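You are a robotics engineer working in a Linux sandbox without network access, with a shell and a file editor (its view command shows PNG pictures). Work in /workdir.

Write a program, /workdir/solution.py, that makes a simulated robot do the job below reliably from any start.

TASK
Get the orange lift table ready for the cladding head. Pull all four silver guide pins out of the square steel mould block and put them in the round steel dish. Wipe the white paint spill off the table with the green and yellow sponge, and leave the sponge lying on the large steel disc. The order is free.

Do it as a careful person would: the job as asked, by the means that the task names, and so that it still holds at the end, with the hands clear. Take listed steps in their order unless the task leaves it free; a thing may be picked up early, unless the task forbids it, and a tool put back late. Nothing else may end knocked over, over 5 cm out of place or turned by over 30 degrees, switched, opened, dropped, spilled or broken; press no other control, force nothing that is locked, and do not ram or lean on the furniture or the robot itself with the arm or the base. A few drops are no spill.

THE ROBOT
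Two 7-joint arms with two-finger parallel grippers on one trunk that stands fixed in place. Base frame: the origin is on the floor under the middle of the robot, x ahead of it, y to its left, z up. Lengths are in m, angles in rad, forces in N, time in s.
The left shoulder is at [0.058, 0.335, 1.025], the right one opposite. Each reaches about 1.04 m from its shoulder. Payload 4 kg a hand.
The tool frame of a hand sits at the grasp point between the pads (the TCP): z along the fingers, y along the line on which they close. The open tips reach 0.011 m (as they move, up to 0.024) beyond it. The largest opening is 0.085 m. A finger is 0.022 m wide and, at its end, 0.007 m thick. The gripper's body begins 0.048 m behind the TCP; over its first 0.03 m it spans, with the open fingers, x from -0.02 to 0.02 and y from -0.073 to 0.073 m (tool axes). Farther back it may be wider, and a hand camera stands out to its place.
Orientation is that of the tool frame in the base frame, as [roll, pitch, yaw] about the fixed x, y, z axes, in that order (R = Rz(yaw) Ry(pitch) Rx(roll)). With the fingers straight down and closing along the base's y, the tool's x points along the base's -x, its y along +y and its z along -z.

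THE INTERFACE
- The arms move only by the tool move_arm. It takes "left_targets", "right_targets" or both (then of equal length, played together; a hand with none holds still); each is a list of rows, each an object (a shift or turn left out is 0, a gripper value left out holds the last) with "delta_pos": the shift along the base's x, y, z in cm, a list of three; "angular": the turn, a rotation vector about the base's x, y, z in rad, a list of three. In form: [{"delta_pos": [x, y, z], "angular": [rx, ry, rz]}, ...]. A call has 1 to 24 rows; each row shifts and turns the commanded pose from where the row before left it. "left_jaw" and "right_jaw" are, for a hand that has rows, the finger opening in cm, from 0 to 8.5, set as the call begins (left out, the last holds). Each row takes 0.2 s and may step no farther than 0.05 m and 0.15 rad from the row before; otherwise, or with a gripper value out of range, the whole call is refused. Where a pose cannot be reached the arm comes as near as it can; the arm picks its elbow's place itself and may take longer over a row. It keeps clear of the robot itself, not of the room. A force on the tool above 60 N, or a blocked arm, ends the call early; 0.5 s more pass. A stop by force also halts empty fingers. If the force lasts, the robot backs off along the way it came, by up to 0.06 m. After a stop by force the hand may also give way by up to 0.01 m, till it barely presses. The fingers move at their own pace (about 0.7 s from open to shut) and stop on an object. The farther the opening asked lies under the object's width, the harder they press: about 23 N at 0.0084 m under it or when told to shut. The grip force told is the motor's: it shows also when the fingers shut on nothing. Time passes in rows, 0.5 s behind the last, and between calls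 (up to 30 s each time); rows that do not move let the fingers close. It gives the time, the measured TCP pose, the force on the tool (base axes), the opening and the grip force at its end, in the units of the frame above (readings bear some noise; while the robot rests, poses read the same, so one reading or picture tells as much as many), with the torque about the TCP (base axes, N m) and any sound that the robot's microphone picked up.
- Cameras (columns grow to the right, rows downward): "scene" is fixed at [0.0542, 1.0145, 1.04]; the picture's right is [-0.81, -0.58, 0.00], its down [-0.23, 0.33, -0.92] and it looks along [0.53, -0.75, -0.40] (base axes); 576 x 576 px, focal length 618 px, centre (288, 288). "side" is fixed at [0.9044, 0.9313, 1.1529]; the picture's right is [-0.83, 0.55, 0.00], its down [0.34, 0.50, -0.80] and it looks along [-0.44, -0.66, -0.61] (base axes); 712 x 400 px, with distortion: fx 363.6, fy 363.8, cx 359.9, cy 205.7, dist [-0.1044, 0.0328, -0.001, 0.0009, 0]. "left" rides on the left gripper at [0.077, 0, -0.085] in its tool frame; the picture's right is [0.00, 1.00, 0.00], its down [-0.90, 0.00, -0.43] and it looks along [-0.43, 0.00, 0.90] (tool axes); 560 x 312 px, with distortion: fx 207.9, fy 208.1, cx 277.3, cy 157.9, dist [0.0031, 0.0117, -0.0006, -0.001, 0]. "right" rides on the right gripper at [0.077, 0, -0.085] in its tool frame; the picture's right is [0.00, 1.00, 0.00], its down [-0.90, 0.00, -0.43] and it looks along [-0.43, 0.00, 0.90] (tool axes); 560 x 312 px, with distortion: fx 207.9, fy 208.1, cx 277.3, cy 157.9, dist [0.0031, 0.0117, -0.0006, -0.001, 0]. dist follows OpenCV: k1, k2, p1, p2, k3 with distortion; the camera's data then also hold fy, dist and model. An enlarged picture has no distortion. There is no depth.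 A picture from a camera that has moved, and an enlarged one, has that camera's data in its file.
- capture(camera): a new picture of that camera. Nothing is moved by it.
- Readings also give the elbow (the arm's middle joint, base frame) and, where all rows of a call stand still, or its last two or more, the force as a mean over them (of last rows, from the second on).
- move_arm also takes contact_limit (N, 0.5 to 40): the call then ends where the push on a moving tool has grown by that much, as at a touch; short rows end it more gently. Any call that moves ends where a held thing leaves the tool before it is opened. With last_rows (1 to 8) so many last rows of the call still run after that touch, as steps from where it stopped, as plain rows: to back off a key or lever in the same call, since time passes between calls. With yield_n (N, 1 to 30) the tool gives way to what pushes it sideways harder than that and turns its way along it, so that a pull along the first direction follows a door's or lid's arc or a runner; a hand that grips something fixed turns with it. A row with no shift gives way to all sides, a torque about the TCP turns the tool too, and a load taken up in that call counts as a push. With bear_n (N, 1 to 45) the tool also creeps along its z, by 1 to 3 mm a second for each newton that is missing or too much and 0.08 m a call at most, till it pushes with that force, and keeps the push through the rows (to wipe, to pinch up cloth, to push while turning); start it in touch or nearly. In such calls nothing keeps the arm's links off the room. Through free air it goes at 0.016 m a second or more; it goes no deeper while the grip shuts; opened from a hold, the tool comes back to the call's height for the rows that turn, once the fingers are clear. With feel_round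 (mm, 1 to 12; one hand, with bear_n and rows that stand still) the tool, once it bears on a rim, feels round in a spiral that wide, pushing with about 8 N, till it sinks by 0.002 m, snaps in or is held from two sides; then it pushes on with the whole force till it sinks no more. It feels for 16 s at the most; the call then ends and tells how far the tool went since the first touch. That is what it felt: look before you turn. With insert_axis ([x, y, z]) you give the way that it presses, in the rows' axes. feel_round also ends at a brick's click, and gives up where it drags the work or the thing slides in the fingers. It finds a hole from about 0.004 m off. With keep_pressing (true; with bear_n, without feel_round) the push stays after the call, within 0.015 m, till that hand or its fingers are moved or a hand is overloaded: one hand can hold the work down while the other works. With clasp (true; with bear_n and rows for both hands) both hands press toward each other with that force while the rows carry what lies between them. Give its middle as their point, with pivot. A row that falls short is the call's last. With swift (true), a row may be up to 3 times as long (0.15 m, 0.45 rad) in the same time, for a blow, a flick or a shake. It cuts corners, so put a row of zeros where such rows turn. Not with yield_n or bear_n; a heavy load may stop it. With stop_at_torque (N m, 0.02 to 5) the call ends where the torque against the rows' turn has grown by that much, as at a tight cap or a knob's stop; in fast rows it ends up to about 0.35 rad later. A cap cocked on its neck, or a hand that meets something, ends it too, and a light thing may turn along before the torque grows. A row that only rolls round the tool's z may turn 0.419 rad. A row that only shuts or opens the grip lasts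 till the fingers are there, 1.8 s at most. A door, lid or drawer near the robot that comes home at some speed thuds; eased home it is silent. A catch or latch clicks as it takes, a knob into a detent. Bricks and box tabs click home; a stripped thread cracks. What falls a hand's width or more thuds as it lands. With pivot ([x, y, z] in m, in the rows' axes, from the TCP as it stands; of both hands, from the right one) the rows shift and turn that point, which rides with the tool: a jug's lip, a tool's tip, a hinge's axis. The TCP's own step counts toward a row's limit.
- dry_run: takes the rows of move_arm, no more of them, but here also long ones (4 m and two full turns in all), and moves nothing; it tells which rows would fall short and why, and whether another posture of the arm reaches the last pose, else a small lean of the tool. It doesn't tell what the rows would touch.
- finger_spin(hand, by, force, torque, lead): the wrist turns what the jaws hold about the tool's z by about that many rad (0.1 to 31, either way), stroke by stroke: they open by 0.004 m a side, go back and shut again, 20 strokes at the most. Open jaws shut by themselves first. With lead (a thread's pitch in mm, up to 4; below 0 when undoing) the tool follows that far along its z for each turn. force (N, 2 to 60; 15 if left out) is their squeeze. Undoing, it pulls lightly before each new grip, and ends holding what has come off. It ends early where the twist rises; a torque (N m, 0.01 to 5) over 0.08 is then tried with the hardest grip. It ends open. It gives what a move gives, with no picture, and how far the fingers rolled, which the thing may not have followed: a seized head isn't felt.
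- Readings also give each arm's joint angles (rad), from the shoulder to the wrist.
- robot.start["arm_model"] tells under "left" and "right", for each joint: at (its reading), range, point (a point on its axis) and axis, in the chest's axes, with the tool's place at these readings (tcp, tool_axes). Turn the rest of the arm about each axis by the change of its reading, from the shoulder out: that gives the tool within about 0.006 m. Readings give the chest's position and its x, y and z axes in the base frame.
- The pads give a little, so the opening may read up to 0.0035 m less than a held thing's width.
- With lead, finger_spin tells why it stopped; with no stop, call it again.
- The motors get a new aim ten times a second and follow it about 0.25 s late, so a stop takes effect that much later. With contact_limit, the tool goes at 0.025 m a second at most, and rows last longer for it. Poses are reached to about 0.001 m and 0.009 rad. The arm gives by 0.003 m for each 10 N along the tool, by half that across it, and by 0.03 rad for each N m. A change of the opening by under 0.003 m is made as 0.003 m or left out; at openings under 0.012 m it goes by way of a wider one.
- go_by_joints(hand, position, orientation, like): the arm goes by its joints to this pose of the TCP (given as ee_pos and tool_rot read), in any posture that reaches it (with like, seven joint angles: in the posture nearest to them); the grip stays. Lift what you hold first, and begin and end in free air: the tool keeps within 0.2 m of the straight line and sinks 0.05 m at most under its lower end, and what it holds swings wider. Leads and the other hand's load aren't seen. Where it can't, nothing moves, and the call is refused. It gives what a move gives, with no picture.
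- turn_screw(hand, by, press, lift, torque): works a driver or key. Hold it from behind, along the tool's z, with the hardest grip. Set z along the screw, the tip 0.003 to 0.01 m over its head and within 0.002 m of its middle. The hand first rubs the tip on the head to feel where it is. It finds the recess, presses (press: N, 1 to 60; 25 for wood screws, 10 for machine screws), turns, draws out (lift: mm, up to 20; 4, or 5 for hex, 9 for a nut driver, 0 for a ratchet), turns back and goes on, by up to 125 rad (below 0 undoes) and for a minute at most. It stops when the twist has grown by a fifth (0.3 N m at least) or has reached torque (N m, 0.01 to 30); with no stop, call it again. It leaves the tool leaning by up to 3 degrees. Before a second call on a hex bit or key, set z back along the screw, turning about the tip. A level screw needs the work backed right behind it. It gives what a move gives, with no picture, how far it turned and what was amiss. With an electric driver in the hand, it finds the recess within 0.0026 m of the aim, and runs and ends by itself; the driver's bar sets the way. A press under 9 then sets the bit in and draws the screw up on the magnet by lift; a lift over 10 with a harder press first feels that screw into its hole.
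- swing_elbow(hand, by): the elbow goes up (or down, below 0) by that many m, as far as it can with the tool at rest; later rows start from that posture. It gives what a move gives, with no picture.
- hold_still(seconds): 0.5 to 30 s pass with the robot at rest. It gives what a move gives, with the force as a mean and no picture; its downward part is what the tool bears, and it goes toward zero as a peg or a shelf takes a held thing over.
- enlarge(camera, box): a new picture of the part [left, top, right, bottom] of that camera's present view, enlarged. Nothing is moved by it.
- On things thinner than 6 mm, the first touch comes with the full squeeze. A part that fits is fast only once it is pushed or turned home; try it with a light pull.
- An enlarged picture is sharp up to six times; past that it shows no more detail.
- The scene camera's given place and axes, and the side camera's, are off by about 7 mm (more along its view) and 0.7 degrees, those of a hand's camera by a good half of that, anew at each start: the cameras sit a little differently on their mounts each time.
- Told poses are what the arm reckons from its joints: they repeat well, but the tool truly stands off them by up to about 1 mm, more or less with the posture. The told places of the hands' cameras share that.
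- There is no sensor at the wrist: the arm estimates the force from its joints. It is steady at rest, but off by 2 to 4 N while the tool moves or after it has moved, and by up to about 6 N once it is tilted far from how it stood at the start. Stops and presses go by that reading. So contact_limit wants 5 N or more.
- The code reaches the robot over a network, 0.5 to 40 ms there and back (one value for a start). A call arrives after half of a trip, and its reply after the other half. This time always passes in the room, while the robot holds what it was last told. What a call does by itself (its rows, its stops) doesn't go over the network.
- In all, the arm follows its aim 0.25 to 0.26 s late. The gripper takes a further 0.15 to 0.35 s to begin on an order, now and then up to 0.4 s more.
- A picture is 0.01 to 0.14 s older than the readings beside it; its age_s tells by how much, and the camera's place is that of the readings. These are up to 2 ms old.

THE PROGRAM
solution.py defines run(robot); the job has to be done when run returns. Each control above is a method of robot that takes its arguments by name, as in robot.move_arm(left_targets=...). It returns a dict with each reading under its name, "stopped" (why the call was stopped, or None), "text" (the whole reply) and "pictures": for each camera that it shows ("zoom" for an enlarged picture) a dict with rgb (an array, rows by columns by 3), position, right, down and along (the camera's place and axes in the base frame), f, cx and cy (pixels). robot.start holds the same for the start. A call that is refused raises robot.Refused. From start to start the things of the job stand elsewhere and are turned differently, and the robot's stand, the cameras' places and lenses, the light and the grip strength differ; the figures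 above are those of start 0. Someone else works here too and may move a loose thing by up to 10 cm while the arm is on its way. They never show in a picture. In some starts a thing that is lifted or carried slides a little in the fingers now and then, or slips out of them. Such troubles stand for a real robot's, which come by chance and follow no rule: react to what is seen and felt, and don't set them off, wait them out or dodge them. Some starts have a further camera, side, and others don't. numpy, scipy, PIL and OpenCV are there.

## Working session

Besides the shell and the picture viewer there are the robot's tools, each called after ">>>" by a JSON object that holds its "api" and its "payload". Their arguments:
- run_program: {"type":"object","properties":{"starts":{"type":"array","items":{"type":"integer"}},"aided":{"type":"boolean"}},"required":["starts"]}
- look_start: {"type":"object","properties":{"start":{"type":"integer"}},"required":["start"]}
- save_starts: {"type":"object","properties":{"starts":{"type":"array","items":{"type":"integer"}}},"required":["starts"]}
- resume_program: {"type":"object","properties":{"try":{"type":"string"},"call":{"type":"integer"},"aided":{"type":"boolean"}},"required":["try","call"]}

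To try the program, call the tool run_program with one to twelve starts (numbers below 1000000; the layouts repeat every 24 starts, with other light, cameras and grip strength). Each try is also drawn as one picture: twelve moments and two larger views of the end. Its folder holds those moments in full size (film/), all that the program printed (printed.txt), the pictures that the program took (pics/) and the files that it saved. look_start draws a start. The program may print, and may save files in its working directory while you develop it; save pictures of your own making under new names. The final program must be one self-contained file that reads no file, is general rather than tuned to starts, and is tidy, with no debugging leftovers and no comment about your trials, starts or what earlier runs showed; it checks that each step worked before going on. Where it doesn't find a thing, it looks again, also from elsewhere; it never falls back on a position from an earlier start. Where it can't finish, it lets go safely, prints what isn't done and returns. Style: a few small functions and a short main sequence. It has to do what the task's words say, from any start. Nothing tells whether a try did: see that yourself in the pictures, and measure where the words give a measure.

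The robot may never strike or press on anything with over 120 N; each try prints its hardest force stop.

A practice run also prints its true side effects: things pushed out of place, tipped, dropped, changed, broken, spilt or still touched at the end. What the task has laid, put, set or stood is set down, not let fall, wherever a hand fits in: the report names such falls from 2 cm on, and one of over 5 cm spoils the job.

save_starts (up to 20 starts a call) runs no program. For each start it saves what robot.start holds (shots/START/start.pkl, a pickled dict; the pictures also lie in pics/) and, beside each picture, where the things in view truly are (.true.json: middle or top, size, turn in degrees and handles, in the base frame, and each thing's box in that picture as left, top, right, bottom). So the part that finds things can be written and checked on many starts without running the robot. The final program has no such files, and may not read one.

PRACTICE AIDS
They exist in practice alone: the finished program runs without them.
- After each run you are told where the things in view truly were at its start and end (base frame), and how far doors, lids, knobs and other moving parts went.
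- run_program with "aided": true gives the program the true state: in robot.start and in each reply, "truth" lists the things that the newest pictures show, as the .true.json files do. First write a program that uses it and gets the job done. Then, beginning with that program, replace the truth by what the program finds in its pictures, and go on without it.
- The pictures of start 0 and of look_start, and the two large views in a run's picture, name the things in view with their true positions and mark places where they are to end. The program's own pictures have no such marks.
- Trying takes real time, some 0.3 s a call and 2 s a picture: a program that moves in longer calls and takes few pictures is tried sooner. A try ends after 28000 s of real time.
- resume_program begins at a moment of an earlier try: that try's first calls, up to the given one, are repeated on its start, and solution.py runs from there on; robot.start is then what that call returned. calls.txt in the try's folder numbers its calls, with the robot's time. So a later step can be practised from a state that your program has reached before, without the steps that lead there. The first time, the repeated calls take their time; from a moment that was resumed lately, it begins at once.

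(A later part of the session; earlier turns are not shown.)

```bash
cd /workdir && mkdir -p dev && cat > dev/summ.py <<'E'
import pickle,json,glob,numpy as np
for i in range(24):
    s=pickle.load(open(f'shots/{i}/start.pkl','rb'))
    T={}
    for f in glob.glob(f'shots/{i}/pics/*.true.json'):
        for t in json.load(open(f))['things']:
            T[(t['name'],tuple(t['centre']))]=t
    print('==',i,'L',s['left_ee_pos'],s['left_tool_rot'],'R',s['right_ee_pos'],s['right_tool_rot'],'chest',s['chest position'],list(s['pictures']), s['pictures']['scene']['position'])
    for k in sorted(T):
        t=T[k]
        print('   ',t['name'],t['centre'],t.get('size'),t.get('yaw'),t.get('foot_top_z'),t.get('corners',''),t.get('top_z',''))
E
python3 dev/summ.py
```

```text
== 0 L [0.4642, 0.6249, 0.8239] [3.14, 0.002, 3.142] R [0.4602, 0.013, 0.811] [-3.141, 0.002, -3.141] chest [0.0, -0.0001, 1.0249] ['scene', 'right', 'left', 'side'] [0.0542 1.0145 1.04  ]
    guide pin [0.466, 0.196, 0.564] [0.021, 0.021, 0.058] -135.0 [0.535, 0.593]  
    guide pin [0.568, 0.105, 0.564] [0.021, 0.021, 0.058] -135.0 [0.535, 0.593]  
    guide pin [0.571, 0.312, 0.564] [0.021, 0.021, 0.058] -135.0 [0.535, 0.593]  
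    guide pin [0.672, 0.221, 0.564] [0.021, 0.021, 0.058] -135.0 [0.535, 0.593]  
    large steel disc [0.775, 0.359, 0.526] [0.132, 0.132, 0.022] -56.0 [0.515, 0.537]  
    lift table top [0.599, 0.256, 0.507] None None None  
    mould block [0.569, 0.209, 0.54] [0.2, 0.18, 0.05] -132.0 [0.515, 0.565]  
    sponge [0.67, 0.586, 0.531] None None None [[0.698, 0.54, 0.518], [0.701, 0.63, 0.532], [0.641, 0.632, 0.518], [0.638, 0.542, 0.518]] 0.547
    steel parts dish [0.348, 0.144, 0.536] [0.15, 0.146, 0.042] -51.0 [0.515, 0.557]  
== 1 L [0.3978, 0.5566, 0.8608] [3.141, 0.0, 3.14] R [0.4601, 0.0053, 0.8418] [3.142, 0.0, -3.142] chest [-0.0001, -0.0001, 1.0248] ['scene', 'right', 'left', 'side'] [0.1228 1.1084 0.9562]
    guide pin [0.502, 0.232, 0.564] [0.021, 0.021, 0.058] -135.0 [0.535, 0.593]  
    guide pin [0.603, 0.141, 0.564] [0.021, 0.021, 0.058] -135.0 [0.535, 0.593]  
    guide pin [0.606, 0.348, 0.564] [0.021, 0.021, 0.058] -135.0 [0.535, 0.593]  
    guide pin [0.707, 0.257, 0.564] [0.021, 0.021, 0.058] -135.0 [0.535, 0.593]  
    large steel disc [0.824, 0.459, 0.526] [0.132, 0.132, 0.022] 161.0 [0.515, 0.537]  
    mould block [0.605, 0.244, 0.54] [0.2, 0.18, 0.05] -132.0 [0.515, 0.565]  
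    sponge [0.64, 0.542, 0.531] None None None [[0.668, 0.497, 0.544], [0.693, 0.551, 0.518], [0.611, 0.588, 0.518], [0.587, 0.534, 0.518]] 0.547
    steel parts dish [0.412, 0.131, 0.536] [0.15, 0.146, 0.042] 158.0 [0.515, 0.557]  
== 2 L [0.3816, 0.4526, 0.8233] [3.142, 0.0, -3.14] R [0.4517, 0.0832, 0.7819] [3.141, 0.0, -3.139] chest [0.0001, 0.0001, 1.0249] ['scene', 'right', 'left', 'side'] [ 0.419  -0.5532  1.0309]
    guide pin [0.466, 0.196, 0.564] [0.021, 0.021, 0.058] -135.0 [0.535, 0.593]  
    guide pin [0.568, 0.105, 0.564] [0.021, 0.021, 0.058] -135.0 [0.535, 0.593]  
    guide pin [0.571, 0.312, 0.564] [0.021, 0.021, 0.058] -135.0 [0.535, 0.593]  
    guide pin [0.672, 0.221, 0.564] [0.021, 0.021, 0.058] -135.0 [0.535, 0.593]  
    large steel disc [0.797, 0.415, 0.526] [0.132, 0.132, 0.022] -21.0 [0.515, 0.537]  
    lift table top [0.599, 0.256, 0.507] None None None  
    mould block [0.569, 0.209, 0.54] [0.2, 0.18, 0.05] -132.0 [0.515, 0.565]  
    sponge [0.643, 0.565, 0.531] None None None [[0.66, 0.514, 0.532], [0.684, 0.6, 0.544], [0.626, 0.616, 0.518], [0.602, 0.53, 0.518]] 0.547
    steel parts dish [0.336, 0.18, 0.536] [0.15, 0.146, 0.042] -135.0 [0.515, 0.557]  
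== 3 L [0.4394, 0.5292, 0.873] [3.141, 0.0, -3.141] R [0.4586, -0.034, 0.786] [-3.142, 0.0, 3.141] chest [0.0, 0.0001, 1.0248] ['scene', 'right', 'left', 'side'] [1.2585 0.5367 0.9285]
    guide pin [0.466, 0.196, 0.564] [0.021, 0.021, 0.058] -135.0 [0.535, 0.593]  
    guide pin [0.568, 0.105, 0.564] [0.021, 0.021, 0.058] -135.0 [0.535, 0.593]  
    guide pin [0.571, 0.312, 0.564] [0.021, 0.021, 0.058] -135.0 [0.535, 0.593]  
    guide pin [0.672, 0.221, 0.564] [0.021, 0.021, 0.058] -135.0 [0.535, 0.593]  
    large steel disc [0.818, 0.281, 0.526] [0.132, 0.132, 0.022] -111.0 [0.515, 0.537]  
    lift table top [0.599, 0.256, 0.507] None None None  
    mould block [0.569, 0.209, 0.54] [0.2, 0.18, 0.05] -132.0 [0.515, 0.565]  
    sponge [0.647, 0.384, 0.531] None None None [[0.701, 0.386, 0.544], [0.666, 0.435, 0.518], [0.593, 0.382, 0.518], [0.628, 0.334, 0.518]] 0.547
    steel parts dish [0.346, 0.146, 0.536] [0.15, 0.146, 0.042] -143.0 [0.515, 0.557]  
== 4 L [0.4109, 0.4938, 0.7931] [-3.142, 0.0, 3.141] R [0.4594, 0.0262, 0.8394] [-3.141, 0.0, 3.142] chest [0.0, -0.0, 1.025] ['scene', 'right', 'left', 'side'] [0.9647 0.9198 0.9722]
    guide pin [0.466, 0.196, 0.564] [0.021, 0.021, 0.058] -135.0 [0.535, 0.593]  
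    guide pin [0.568, 0.105, 0.564] [0.021, 0.021, 0.058] -135.0 [0.535, 0.593]  
    guide pin [0.571, 0.312, 0.564] [0.021, 0.021, 0.058] -135.0 [0.535, 0.593]  
    guide pin [0.672, 0.221, 0.564] [0.021, 0.021, 0.058] -135.0 [0.535, 0.593]  
    large steel disc [0.8, 0.33, 0.526] [0.132, 0.132, 0.022] 36.0 [0.515, 0.537]  
    lift table top [0.599, 0.256, 0.507] None None None  
    mould block [0.569, 0.209, 0.54] [0.2, 0.18, 0.05] -132.0 [0.515, 0.565]  
    sponge [0.621, 0.525, 0.531] None None None [[0.664, 0.492, 0.518], [0.635, 0.577, 0.532], [0.578, 0.557, 0.518], [0.607, 0.473, 0.518]] 0.547
    steel parts dish [0.389, 0.293, 0.536] [0.15, 0.146, 0.042] -140.0 [0.515, 0.557]  
== 5 L [0.3953, 0.43, 0.8132] [-3.142, 0.0, 3.142] R [0.4546, 0.0705, 0.8165] [3.141, 0.0, 3.142] chest [0.0, 0.0001, 1.0248] ['scene', 'right', 'left', 'side'] [1.2361 0.7623 1.0366]
    guide pin [0.502, 0.232, 0.564] [0.021, 0.021, 0.058] -135.0 [0.535, 0.593]  
    guide pin [0.603, 0.141, 0.564] [0.021, 0.021, 0.058] -135.0 [0.535, 0.593]  
    guide pin [0.606, 0.348, 0.564] [0.021, 0.021, 0.058] -135.0 [0.535, 0.593]  
    guide pin [0.707, 0.257, 0.564] [0.021, 0.021, 0.058] -135.0 [0.535, 0.593]  
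    large steel disc [0.826, 0.395, 0.526] [0.132, 0.132, 0.022] 157.0 [0.515, 0.537]  
    lift table top [0.635, 0.292, 0.507] None None None  
    mould block [0.605, 0.244, 0.54] [0.2, 0.18, 0.05] -132.0 [0.515, 0.565]  
    sponge [0.727, 0.602, 0.531] None None None [[0.777, 0.58, 0.518], [0.766, 0.639, 0.518], [0.678, 0.624, 0.532], [0.689, 0.564, 0.518]] 0.547
    steel parts dish [0.39, 0.142, 0.536] [0.15, 0.146, 0.042] -112.0 [0.515, 0.557]  
== 6 L [0.4589, 0.5439, 0.7864] [3.14, 0.0, -3.142] R [0.46, -0.0018, 0.8572] [-3.141, 0.0, -3.141] chest [0.0002, -0.0, 1.0247] ['scene', 'right', 'left', 'side'] [1.29   0.1569 1.0554]
    guide pin [0.466, 0.196, 0.564] [0.021, 0.021, 0.058] -135.0 [0.535, 0.593]  
    guide pin [0.568, 0.105, 0.564] [0.021, 0.021, 0.058] -135.0 [0.535, 0.593]  
    guide pin [0.571, 0.312, 0.564] [0.021, 0.021, 0.058] -135.0 [0.535, 0.593]  
    guide pin [0.672, 0.221, 0.564] [0.021, 0.021, 0.058] -135.0 [0.535, 0.593]  
    large steel disc [0.803, 0.394, 0.526] [0.132, 0.132, 0.022] 130.0 [0.515, 0.537]  
    lift table top [0.599, 0.256, 0.507] None None None  
    mould block [0.569, 0.209, 0.54] [0.2, 0.18, 0.05] -132.0 [0.515, 0.565]  
    sponge [0.627, 0.517, 0.531] None None None [[0.681, 0.516, 0.518], [0.649, 0.566, 0.532], [0.573, 0.518, 0.544], [0.605, 0.468, 0.518]] 0.547
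    steel parts dish [0.286, 0.184, 0.536] [0.15, 0.146, 0.042] -108.0 [0.515, 0.557]  
== 7 L [0.3792, 0.5063, 0.7947] [3.142, 0.0, -3.14] R [0.4571, 0.051, 0.8369] [-3.141, 0.0, 3.141] chest [-0.0001, 0.0001, 1.0249] ['scene', 'right', 'left', 'side'] [0.8819 1.0209 1.0073]
    guide pin [0.466, 0.196, 0.564] [0.021, 0.021, 0.058] -135.0 [0.535, 0.593]  
    guide pin [0.568, 0.105, 0.564] [0.021, 0.021, 0.058] -135.0 [0.535, 0.593]  
    guide pin [0.571, 0.312, 0.564] [0.021, 0.021, 0.058] -135.0 [0.535, 0.593]  
    guide pin [0.672, 0.221, 0.564] [0.021, 0.021, 0.058] -135.0 [0.535, 0.593]  
    large steel disc [0.863, 0.364, 0.526] [0.132, 0.132, 0.022] -144.0 [0.515, 0.537]  
    lift table top [0.599, 0.256, 0.507] None None None  
    mould block [0.569, 0.209, 0.54] [0.2, 0.18, 0.05] -132.0 [0.515, 0.565]  
    sponge [0.648, 0.605, 0.531] None None None [[0.702, 0.613, 0.532], [0.661, 0.657, 0.518], [0.595, 0.596, 0.518], [0.636, 0.552, 0.518]] 0.547
    steel parts dish [0.401, 0.055, 0.536] [0.15, 0.146, 0.042] -120.0 [0.515, 0.557]  
== 8 L [0.4769, 0.5449, 0.8523] [-3.141, 0.002, 3.141] R [0.4599, 0.0087, 0.8034] [3.141, 0.0, -3.142] chest [0.0001, -0.0001, 1.0249] ['scene', 'right', 'left', 'side'] [0.248  1.1    0.8952]
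    guide pin [0.502, 0.161, 0.564] [0.021, 0.021, 0.058] -135.0 [0.535, 0.593]  
    guide pin [0.603, 0.07, 0.564] [0.021, 0.021, 0.058] -135.0 [0.535, 0.593]  
    guide pin [0.606, 0.277, 0.564] [0.021, 0.021, 0.058] -135.0 [0.535, 0.593]  
    guide pin [0.707, 0.186, 0.564] [0.021, 0.021, 0.058] -135.0 [0.535, 0.593]  
    large steel disc [0.859, 0.398, 0.526] [0.132, 0.132, 0.022] -87.0 [0.515, 0.537]  
    lift table top [0.635, 0.221, 0.507] None None None  
    mould block [0.605, 0.173, 0.54] [0.2, 0.18, 0.05] -132.0 [0.515, 0.565]  
    sponge [0.745, 0.255, 0.531] None None None [[0.755, 0.202, 0.544], [0.797, 0.245, 0.518], [0.734, 0.308, 0.518], [0.692, 0.266, 0.518]] 0.547
    steel parts dish [0.392, 0.235, 0.536] [0.15, 0.146, 0.042] 49.0 [0.515, 0.557]  
== 9 L [0.4198, 0.4938, 0.7962] [-3.142, 0.0, 3.14] R [0.4572, 0.0443, 0.7794] [-3.14, -0.002, -3.14] chest [0.0002, -0.0002, 1.0248] ['scene', 'right', 'left', 'side'] [1.0774 0.8617 0.9967]
    guide pin [0.466, 0.196, 0.564] [0.021, 0.021, 0.058] -135.0 [0.535, 0.593]  
    guide pin [0.568, 0.105, 0.564] [0.021, 0.021, 0.058] -135.0 [0.535, 0.593]  
    guide pin [0.571, 0.312, 0.564] [0.021, 0.021, 0.058] -135.0 [0.535, 0.593]  
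    guide pin [0.672, 0.221, 0.564] [0.021, 0.021, 0.058] -135.0 [0.535, 0.593]  
    large steel disc [0.639, 0.547, 0.526] [0.132, 0.132, 0.022] -63.0 [0.515, 0.537]  
    lift table top [0.599, 0.256, 0.507] None None None  
    mould block [0.569, 0.209, 0.54] [0.2, 0.18, 0.05] -132.0 [0.515, 0.565]  
    sponge [0.813, 0.484, 0.531] None None None [[0.826, 0.432, 0.544], [0.866, 0.476, 0.518], [0.8, 0.536, 0.518], [0.76, 0.492, 0.518]] 0.547
    steel parts dish [0.315, 0.148, 0.536] [0.15, 0.146, 0.042] 31.0 [0.515, 0.557]  
== 10 L [0.4939, 0.5042, 0.8387] [3.141, 0.0, -3.141] R [0.4575, 0.0469, 0.7951] [-3.14, 0.0, -3.14] chest [-0.0001, -0.0001, 1.0248] ['scene', 'right', 'left', 'side'] [1.2443 1.1366 1.1173]
    guide pin [0.502, 0.161, 0.564] [0.021, 0.021, 0.058] -135.0 [0.535, 0.593]  
    guide pin [0.603, 0.07, 0.564] [0.021, 0.021, 0.058] -135.0 [0.535, 0.593]  
    guide pin [0.606, 0.277, 0.564] [0.021, 0.021, 0.058] -135.0 [0.535, 0.593]  
    guide pin [0.707, 0.186, 0.564] [0.021, 0.021, 0.058] -135.0 [0.535, 0.593]  
    large steel disc [0.815, 0.38, 0.526] [0.132, 0.132, 0.022] 64.0 [0.515, 0.537]  
    lift table top [0.635, 0.221, 0.507] None None None  
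    mould block [0.605, 0.173, 0.54] [0.2, 0.18, 0.05] -132.0 [0.515, 0.565]  
    sponge [0.656, 0.538, 0.531] None None None [[0.667, 0.485, 0.532], [0.709, 0.528, 0.518], [0.645, 0.59, 0.544], [0.603, 0.547, 0.544]] 0.547
    steel parts dish [0.344, 0.117, 0.536] [0.15, 0.146, 0.042] 31.0 [0.515, 0.557]  
== 11 L [0.5342, 0.5038, 0.7741] [-3.141, 0.0, -3.142] R [0.4599, -0.0176, 0.8534] [3.14, 0.0, -3.141] chest [-0.0, 0.0, 1.0247] ['scene', 'right', 'left', 'side'] [1.327  0.47   0.8848]
    guide pin [0.466, 0.196, 0.564] [0.021, 0.021, 0.058] -135.0 [0.535, 0.593]  
    guide pin [0.568, 0.105, 0.564] [0.021, 0.021, 0.058] -135.0 [0.535, 0.593]  
    guide pin [0.571, 0.312, 0.564] [0.021, 0.021, 0.058] -135.0 [0.535, 0.593]  
    guide pin [0.672, 0.221, 0.564] [0.021, 0.021, 0.058] -135.0 [0.535, 0.593]  
    large steel disc [0.797, 0.329, 0.526] [0.132, 0.132, 0.022] -178.0 [0.515, 0.537]  
    lift table top [0.599, 0.256, 0.507] None None None  
    mould block [0.569, 0.209, 0.54] [0.2, 0.18, 0.05] -132.0 [0.515, 0.565]  
    sponge [0.658, 0.456, 0.531] None None None [[0.712, 0.461, 0.544], [0.674, 0.508, 0.518], [0.605, 0.451, 0.518], [0.642, 0.405, 0.518]] 0.547
    steel parts dish [0.356, 0.126, 0.536] [0.15, 0.146, 0.042] -50.0 [0.515, 0.557]  
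== 12 L [0.4055, 0.5688, 0.8081] [3.141, 0.0, -3.14] R [0.4584, 0.0379, 0.7756] [3.14, 0.002, -3.14] chest [-0.0001, -0.0, 1.0249] ['scene', 'right', 'left', 'side'] [1.0304 0.8827 1.063 ]
    guide pin [0.466, 0.196, 0.564] [0.021, 0.021, 0.058] -135.0 [0.535, 0.593]  
    guide pin [0.568, 0.105, 0.564] [0.021, 0.021, 0.058] -135.0 [0.535, 0.593]  
    guide pin [0.571, 0.312, 0.564] [0.021, 0.021, 0.058] -135.0 [0.535, 0.593]  
    guide pin [0.672, 0.221, 0.564] [0.021, 0.021, 0.058] -135.0 [0.535, 0.593]  
    large steel disc [0.761, 0.337, 0.526] [0.132, 0.132, 0.022] -71.0 [0.515, 0.537]  
    lift table top [0.599, 0.256, 0.507] None None None  
    mould block [0.569, 0.209, 0.54] [0.2, 0.18, 0.05] -132.0 [0.515, 0.565]  
    sponge [0.74, 0.538, 0.531] None None None [[0.773, 0.495, 0.532], [0.791, 0.552, 0.518], [0.706, 0.58, 0.518], [0.688, 0.523, 0.518]] 0.547
    steel parts dish [0.305, 0.156, 0.536] [0.15, 0.146, 0.042] -22.0 [0.515, 0.557]  
== 13 L [0.5774, 0.4823, 0.8778] [-3.141, 0.0, -3.141] R [0.4597, 0.0108, 0.8326] [3.14, 0.0, -3.141] chest [-0.0001, 0.0, 1.0248] ['scene', 'right', 'left', 'side'] [0.6918 1.3683 1.1813]
    guide pin [0.502, 0.161, 0.564] [0.021, 0.021, 0.058] -135.0 [0.535, 0.593]  
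    guide pin [0.603, 0.07, 0.564] [0.021, 0.021, 0.058] -135.0 [0.535, 0.593]  
    guide pin [0.606, 0.277, 0.564] [0.021, 0.021, 0.058] -135.0 [0.535, 0.593]  
    guide pin [0.707, 0.186, 0.564] [0.021, 0.021, 0.058] -135.0 [0.535, 0.593]  
    large steel disc [0.906, 0.281, 0.526] [0.132, 0.132, 0.022] 24.0 [0.515, 0.537]  
    lift table top [0.635, 0.221, 0.507] None None None  
    mould block [0.605, 0.173, 0.54] [0.2, 0.18, 0.05] -132.0 [0.515, 0.565]  
    sponge [0.657, 0.468, 0.531] None None None [[0.71, 0.476, 0.532], [0.669, 0.52, 0.518], [0.604, 0.458, 0.518], [0.645, 0.415, 0.518]] 0.547
    steel parts dish [0.349, 0.197, 0.536] [0.15, 0.146, 0.042] 135.0 [0.515, 0.557]  
== 14 L [0.5819, 0.5142, 0.8165] [-3.141, 0.0, 3.141] R [0.4598, 0.0201, 0.7861] [3.141, 0.001, 3.142] chest [-0.0001, 0.0, 1.0247] ['scene', 'right', 'left', 'side'] [0.3647 1.0774 0.9244]
    guide pin [0.502, 0.161, 0.564] [0.021, 0.021, 0.058] -135.0 [0.535, 0.593]  
    guide pin [0.603, 0.07, 0.564] [0.021, 0.021, 0.058] -135.0 [0.535, 0.593]  
    guide pin [0.606, 0.277, 0.564] [0.021, 0.021, 0.058] -135.0 [0.535, 0.593]  
    guide pin [0.707, 0.186, 0.564] [0.021, 0.021, 0.058] -135.0 [0.535, 0.593]  
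    large steel disc [0.839, 0.366, 0.526] [0.132, 0.132, 0.022] -88.0 [0.515, 0.537]  
    lift table top [0.635, 0.221, 0.507] None None None  
    mould block [0.605, 0.173, 0.54] [0.2, 0.18, 0.05] -132.0 [0.515, 0.565]  
    sponge [0.646, 0.516, 0.531] None None None [[0.684, 0.478, 0.518], [0.696, 0.537, 0.518], [0.608, 0.554, 0.532], [0.596, 0.496, 0.518]] 0.547
    steel parts dish [0.376, 0.095, 0.536] [0.15, 0.146, 0.042] 30.0 [0.515, 0.557]  
== 15 L [0.4421, 0.6073, 0.8676] [-3.142, 0.0, -3.141] R [0.4596, 0.0023, 0.8416] [-3.141, 0.0, -3.14] chest [0.0002, 0.0, 1.0249] ['scene', 'right', 'left', 'side'] [1.2542 0.093  1.0393]
    guide pin [0.502, 0.231, 0.564] [0.021, 0.021, 0.058] -135.0 [0.535, 0.593]  
    guide pin [0.603, 0.14, 0.564] [0.021, 0.021, 0.058] -135.0 [0.535, 0.593]  
    guide pin [0.606, 0.347, 0.564] [0.021, 0.021, 0.058] -135.0 [0.535, 0.593]  
    guide pin [0.707, 0.256, 0.564] [0.021, 0.021, 0.058] -135.0 [0.535, 0.593]  
    large steel disc [0.787, 0.432, 0.526] [0.132, 0.132, 0.022] -13.0 [0.515, 0.537]  
    mould block [0.605, 0.244, 0.54] [0.2, 0.18, 0.05] -132.0 [0.515, 0.565]  
    sponge [0.629, 0.566, 0.531] None None None [[0.65, 0.517, 0.532], [0.666, 0.605, 0.518], [0.607, 0.616, 0.532], [0.591, 0.528, 0.544]] 0.547
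    steel parts dish [0.448, 0.108, 0.536] [0.15, 0.146, 0.042] -48.0 [0.515, 0.557]  
== 16 L [0.4505, 0.5536, 0.8566] [3.142, 0.0, -3.142] R [0.458, 0.0422, 0.7994] [3.142, 0.0, -3.142] chest [0.0, -0.0, 1.0249] ['scene', 'right', 'left', 'side'] [1.3401 0.1577 1.0146]
    guide pin [0.537, 0.196, 0.564] [0.021, 0.021, 0.058] -135.0 [0.535, 0.593]  
    guide pin [0.638, 0.105, 0.564] [0.021, 0.021, 0.058] -135.0 [0.535, 0.593]  
    guide pin [0.642, 0.312, 0.564] [0.021, 0.021, 0.058] -135.0 [0.535, 0.593]  
    guide pin [0.743, 0.221, 0.564] [0.021, 0.021, 0.058] -135.0 [0.535, 0.593]  
    large steel disc [0.835, 0.442, 0.526] [0.132, 0.132, 0.022] 44.0 [0.515, 0.537]  
    lift table top [0.67, 0.256, 0.507] None None None  
    mould block [0.64, 0.209, 0.54] [0.2, 0.18, 0.05] -132.0 [0.515, 0.565]  
    sponge [0.74, 0.588, 0.531] None None None [[0.792, 0.574, 0.518], [0.733, 0.641, 0.518], [0.688, 0.601, 0.518], [0.748, 0.534, 0.544]] 0.547
    steel parts dish [0.457, 0.072, 0.536] [0.15, 0.146, 0.042] 121.0 [0.515, 0.557]  
== 17 L [0.4581, 0.5054, 0.8652] [3.141, -0.002, -3.141] R [0.4547, 0.0663, 0.8006] [-3.142, 0.0, 3.141] chest [-0.0003, 0.0, 1.0248] ['scene', 'right', 'left', 'side'] [0.6621 1.1364 0.8661]
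    guide pin [0.466, 0.196, 0.564] [0.021, 0.021, 0.058] -135.0 [0.535, 0.593]  
    guide pin [0.568, 0.105, 0.564] [0.021, 0.021, 0.058] -135.0 [0.535, 0.593]  
    guide pin [0.571, 0.312, 0.564] [0.021, 0.021, 0.058] -135.0 [0.535, 0.593]  
    guide pin [0.672, 0.221, 0.564] [0.021, 0.021, 0.058] -135.0 [0.535, 0.593]  
    large steel disc [0.82, 0.395, 0.526] [0.132, 0.132, 0.022] 159.0 [0.515, 0.537]  
    lift table top [0.599, 0.256, 0.507] None None None  
    mould block [0.569, 0.209, 0.54] [0.2, 0.18, 0.05] -132.0 [0.515, 0.565]  
    sponge [0.689, 0.566, 0.531] None None None [[0.741, 0.552, 0.532], [0.683, 0.62, 0.518], [0.637, 0.581, 0.532], [0.696, 0.513, 0.544]] 0.547
    steel parts dish [0.274, 0.17, 0.536] [0.15, 0.146, 0.042] 135.0 [0.515, 0.557]  
== 18 L [0.4469, 0.5484, 0.7966] [3.141, 0.0, 3.142] R [0.4604, 0.0096, 0.8308] [3.14, 0.002, 3.14] chest [0.0001, 0.0001, 1.0247] ['scene', 'right', 'left', 'side'] [1.034  1.3311 0.9885]
    guide pin [0.466, 0.196, 0.564] [0.021, 0.021, 0.058] -135.0 [0.535, 0.593]  
    guide pin [0.568, 0.105, 0.564] [0.021, 0.021, 0.058] -135.0 [0.535, 0.593]  
    guide pin [0.571, 0.312, 0.564] [0.021, 0.021, 0.058] -135.0 [0.535, 0.593]  
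    guide pin [0.672, 0.221, 0.564] [0.021, 0.021, 0.058] -135.0 [0.535, 0.593]  
    large steel disc [0.81, 0.398, 0.526] [0.132, 0.132, 0.022] -128.0 [0.515, 0.537]  
    lift table top [0.599, 0.256, 0.507] None None None  
    mould block [0.569, 0.209, 0.54] [0.2, 0.18, 0.05] -132.0 [0.515, 0.565]  
    sponge [0.607, 0.545, 0.531] None None None [[0.658, 0.527, 0.518], [0.603, 0.598, 0.518], [0.556, 0.562, 0.518], [0.61, 0.491, 0.532]] 0.547
    steel parts dish [0.319, 0.132, 0.536] [0.15, 0.146, 0.042] 124.0 [0.515, 0.557]  
== 19 L [0.4718, 0.4621, 0.8023] [-3.14, 0.0, -3.142] R [0.4597, 0.0025, 0.8399] [-3.141, 0.0, -3.142] chest [0.0001, 0.0, 1.0248] ['scene', 'right', 'left', 'side'] [-0.1933  1.1849  0.9241]
    guide pin [0.502, 0.161, 0.564] [0.021, 0.021, 0.058] -135.0 [0.535, 0.593]  
    guide pin [0.603, 0.07, 0.564] [0.021, 0.021, 0.058] -135.0 [0.535, 0.593]  
    guide pin [0.606, 0.277, 0.564] [0.021, 0.021, 0.058] -135.0 [0.535, 0.593]  
    guide pin [0.707, 0.186, 0.564] [0.021, 0.021, 0.058] -135.0 [0.535, 0.593]  
    large steel disc [0.827, 0.28, 0.526] [0.132, 0.132, 0.022] -36.0 [0.515, 0.537]  
    lift table top [0.635, 0.221, 0.507] None None None  
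    mould block [0.605, 0.173, 0.54] [0.2, 0.18, 0.05] -132.0 [0.515, 0.565]  
    sponge [0.681, 0.53, 0.531] None None None [[0.703, 0.481, 0.532], [0.735, 0.531, 0.518], [0.659, 0.579, 0.518], [0.627, 0.528, 0.518]] 0.547
    steel parts dish [0.371, 0.145, 0.536] [0.15, 0.146, 0.042] -135.0 [0.515, 0.557]  
== 20 L [0.339, 0.4715, 0.8702] [3.14, 0.002, -3.14] R [0.4606, 0.0036, 0.8199] [3.14, 0.001, 3.14] chest [0.0001, 0.0, 1.0247] ['scene', 'right', 'left', 'side'] [0.8319 1.0204 0.8827]
    guide pin [0.466, 0.196, 0.564] [0.021, 0.021, 0.058] -135.0 [0.535, 0.593]  
    guide pin [0.568, 0.105, 0.564] [0.021, 0.021, 0.058] -135.0 [0.535, 0.593]  
    guide pin [0.571, 0.312, 0.564] [0.021, 0.021, 0.058] -135.0 [0.535, 0.593]  
    guide pin [0.672, 0.221, 0.564] [0.021, 0.021, 0.058] -135.0 [0.535, 0.593]  
    large steel disc [0.682, 0.386, 0.526] [0.132, 0.132, 0.022] -47.0 [0.515, 0.537]  
    lift table top [0.599, 0.256, 0.507] None None None  
    mould block [0.569, 0.209, 0.54] [0.2, 0.18, 0.05] -132.0 [0.515, 0.565]  
    sponge [0.614, 0.547, 0.531] None None None [[0.622, 0.493, 0.532], [0.661, 0.574, 0.544], [0.607, 0.6, 0.532], [0.568, 0.519, 0.518]] 0.547
    steel parts dish [0.334, 0.255, 0.536] [0.15, 0.146, 0.042] 137.0 [0.515, 0.557]  
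== 21 L [0.4224, 0.4029, 0.8234] [-3.142, 0.003, -3.14] R [0.3727, 0.0529, 0.8591] [3.142, 0.0, 3.14] chest [0.0001, 0.0001, 1.0249] ['scene', 'right', 'left', 'side'] [1.0538 0.8801 1.0043]
    guide pin [0.466, 0.196, 0.564] [0.021, 0.021, 0.058] -135.0 [0.535, 0.593]  
    guide pin [0.568, 0.105, 0.564] [0.021, 0.021, 0.058] -135.0 [0.535, 0.593]  
    guide pin [0.571, 0.312, 0.564] [0.021, 0.021, 0.058] -135.0 [0.535, 0.593]  
    guide pin [0.672, 0.221, 0.564] [0.021, 0.021, 0.058] -135.0 [0.535, 0.593]  
    large steel disc [0.76, 0.328, 0.526] [0.132, 0.132, 0.022] 137.0 [0.515, 0.537]  
    lift table top [0.599, 0.256, 0.507] None None None  
    mould block [0.569, 0.209, 0.54] [0.2, 0.18, 0.05] -132.0 [0.515, 0.565]  
    sponge [0.679, 0.563, 0.531] None None None [[0.732, 0.57, 0.544], [0.693, 0.615, 0.518], [0.625, 0.556, 0.518], [0.665, 0.511, 0.532]] 0.547
    steel parts dish [0.369, 0.109, 0.536] [0.15, 0.146, 0.042] -136.0 [0.515, 0.557]  
== 22 L [0.4538, 0.5695, 0.796] [-3.141, 0.0, 3.142] R [0.4596, 0.002, 0.8757] [3.141, 0.0, -3.142] chest [0.0001, 0.0, 1.0248] ['scene', 'right', 'left', 'side'] [0.0417 1.0148 0.87  ]
    guide pin [0.502, 0.231, 0.564] [0.021, 0.021, 0.058] -135.0 [0.535, 0.593]  
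    guide pin [0.603, 0.14, 0.564] [0.021, 0.021, 0.058] -135.0 [0.535, 0.593]  
    guide pin [0.606, 0.347, 0.564] [0.021, 0.021, 0.058] -135.0 [0.535, 0.593]  
    guide pin [0.707, 0.256, 0.564] [0.021, 0.021, 0.058] -135.0 [0.535, 0.593]  
    large steel disc [0.944, 0.377, 0.526] [0.132, 0.132, 0.022] -5.0 [0.515, 0.537]  
    lift table top [0.635, 0.292, 0.507] None None None  
    mould block [0.605, 0.244, 0.54] [0.2, 0.18, 0.05] -132.0 [0.515, 0.565]  
    sponge [0.74, 0.576, 0.531] None None None [[0.757, 0.525, 0.518], [0.794, 0.572, 0.518], [0.724, 0.628, 0.532], [0.687, 0.58, 0.518]] 0.547
    steel parts dish [0.396, 0.151, 0.536] [0.15, 0.146, 0.042] 45.0 [0.515, 0.557]  
== 23 L [0.4861, 0.5132, 0.8113] [3.14, 0.0, -3.14] R [0.4579, 0.0439, 0.7784] [3.14, 0.0, -3.14] chest [-0.0, -0.0001, 1.0249] ['scene', 'right', 'left', 'side'] [1.0751 0.7998 0.9139]
    guide pin [0.466, 0.196, 0.564] [0.021, 0.021, 0.058] -135.0 [0.535, 0.593]  
    guide pin [0.568, 0.105, 0.564] [0.021, 0.021, 0.058] -135.0 [0.535, 0.593]  
    guide pin [0.571, 0.312, 0.564] [0.021, 0.021, 0.058] -135.0 [0.535, 0.593]  
    guide pin [0.672, 0.221, 0.564] [0.021, 0.021, 0.058] -135.0 [0.535, 0.593]  
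    large steel disc [0.844, 0.237, 0.526] [0.132, 0.132, 0.022] -125.0 [0.515, 0.537]  
    lift table top [0.599, 0.256, 0.507] None None None  
    mould block [0.569, 0.209, 0.54] [0.2, 0.18, 0.05] -132.0 [0.515, 0.565]  
    sponge [0.659, 0.354, 0.531] None None None [[0.67, 0.301, 0.532], [0.712, 0.344, 0.518], [0.648, 0.406, 0.518], [0.606, 0.364, 0.518]] 0.547
    steel parts dish [0.332, 0.129, 0.536] [0.15, 0.146, 0.042] -55.0 [0.515, 0.557]  
```

```bash
cd /workdir && cat > dev/mont.py <<'E'
import pickle,numpy as np,cv2
for cam,sc,nc in (('scene',0.66,4),('left',0.8,4),('right',0.8,4)):
    for part in (0,1):
        ims=[]
        for i in range(12*part,12*part+12):
            s=pickle.load(open(f'shots/{i}/start.pkl','rb'))
            im=s['pictures'][cam]['rgb'][:,:,::-1].copy()
            im=cv2.resize(im,None,fx=sc,fy=sc,interpolation=cv2.INTER_AREA)
            cv2.putText(im,str(i),(5,25),0,0.8,(255,0,255),2)
            ims.append(im)
        h=max(a.shape[0] for a in ims);w=max(a.shape[1] for a in ims)
        ims=[np.pad(a,((0,h-a.shape[0]),(0,w-a.shape[1]),(0,0))) for a in ims]
        cv2.imwrite(f'dev/m_{cam}{part}.png',np.vstack([np.hstack(ims[r*nc:r*nc+nc]) for r in range(12//nc)]))
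E
python3 dev/mont.py
```

```text
(no output)
```

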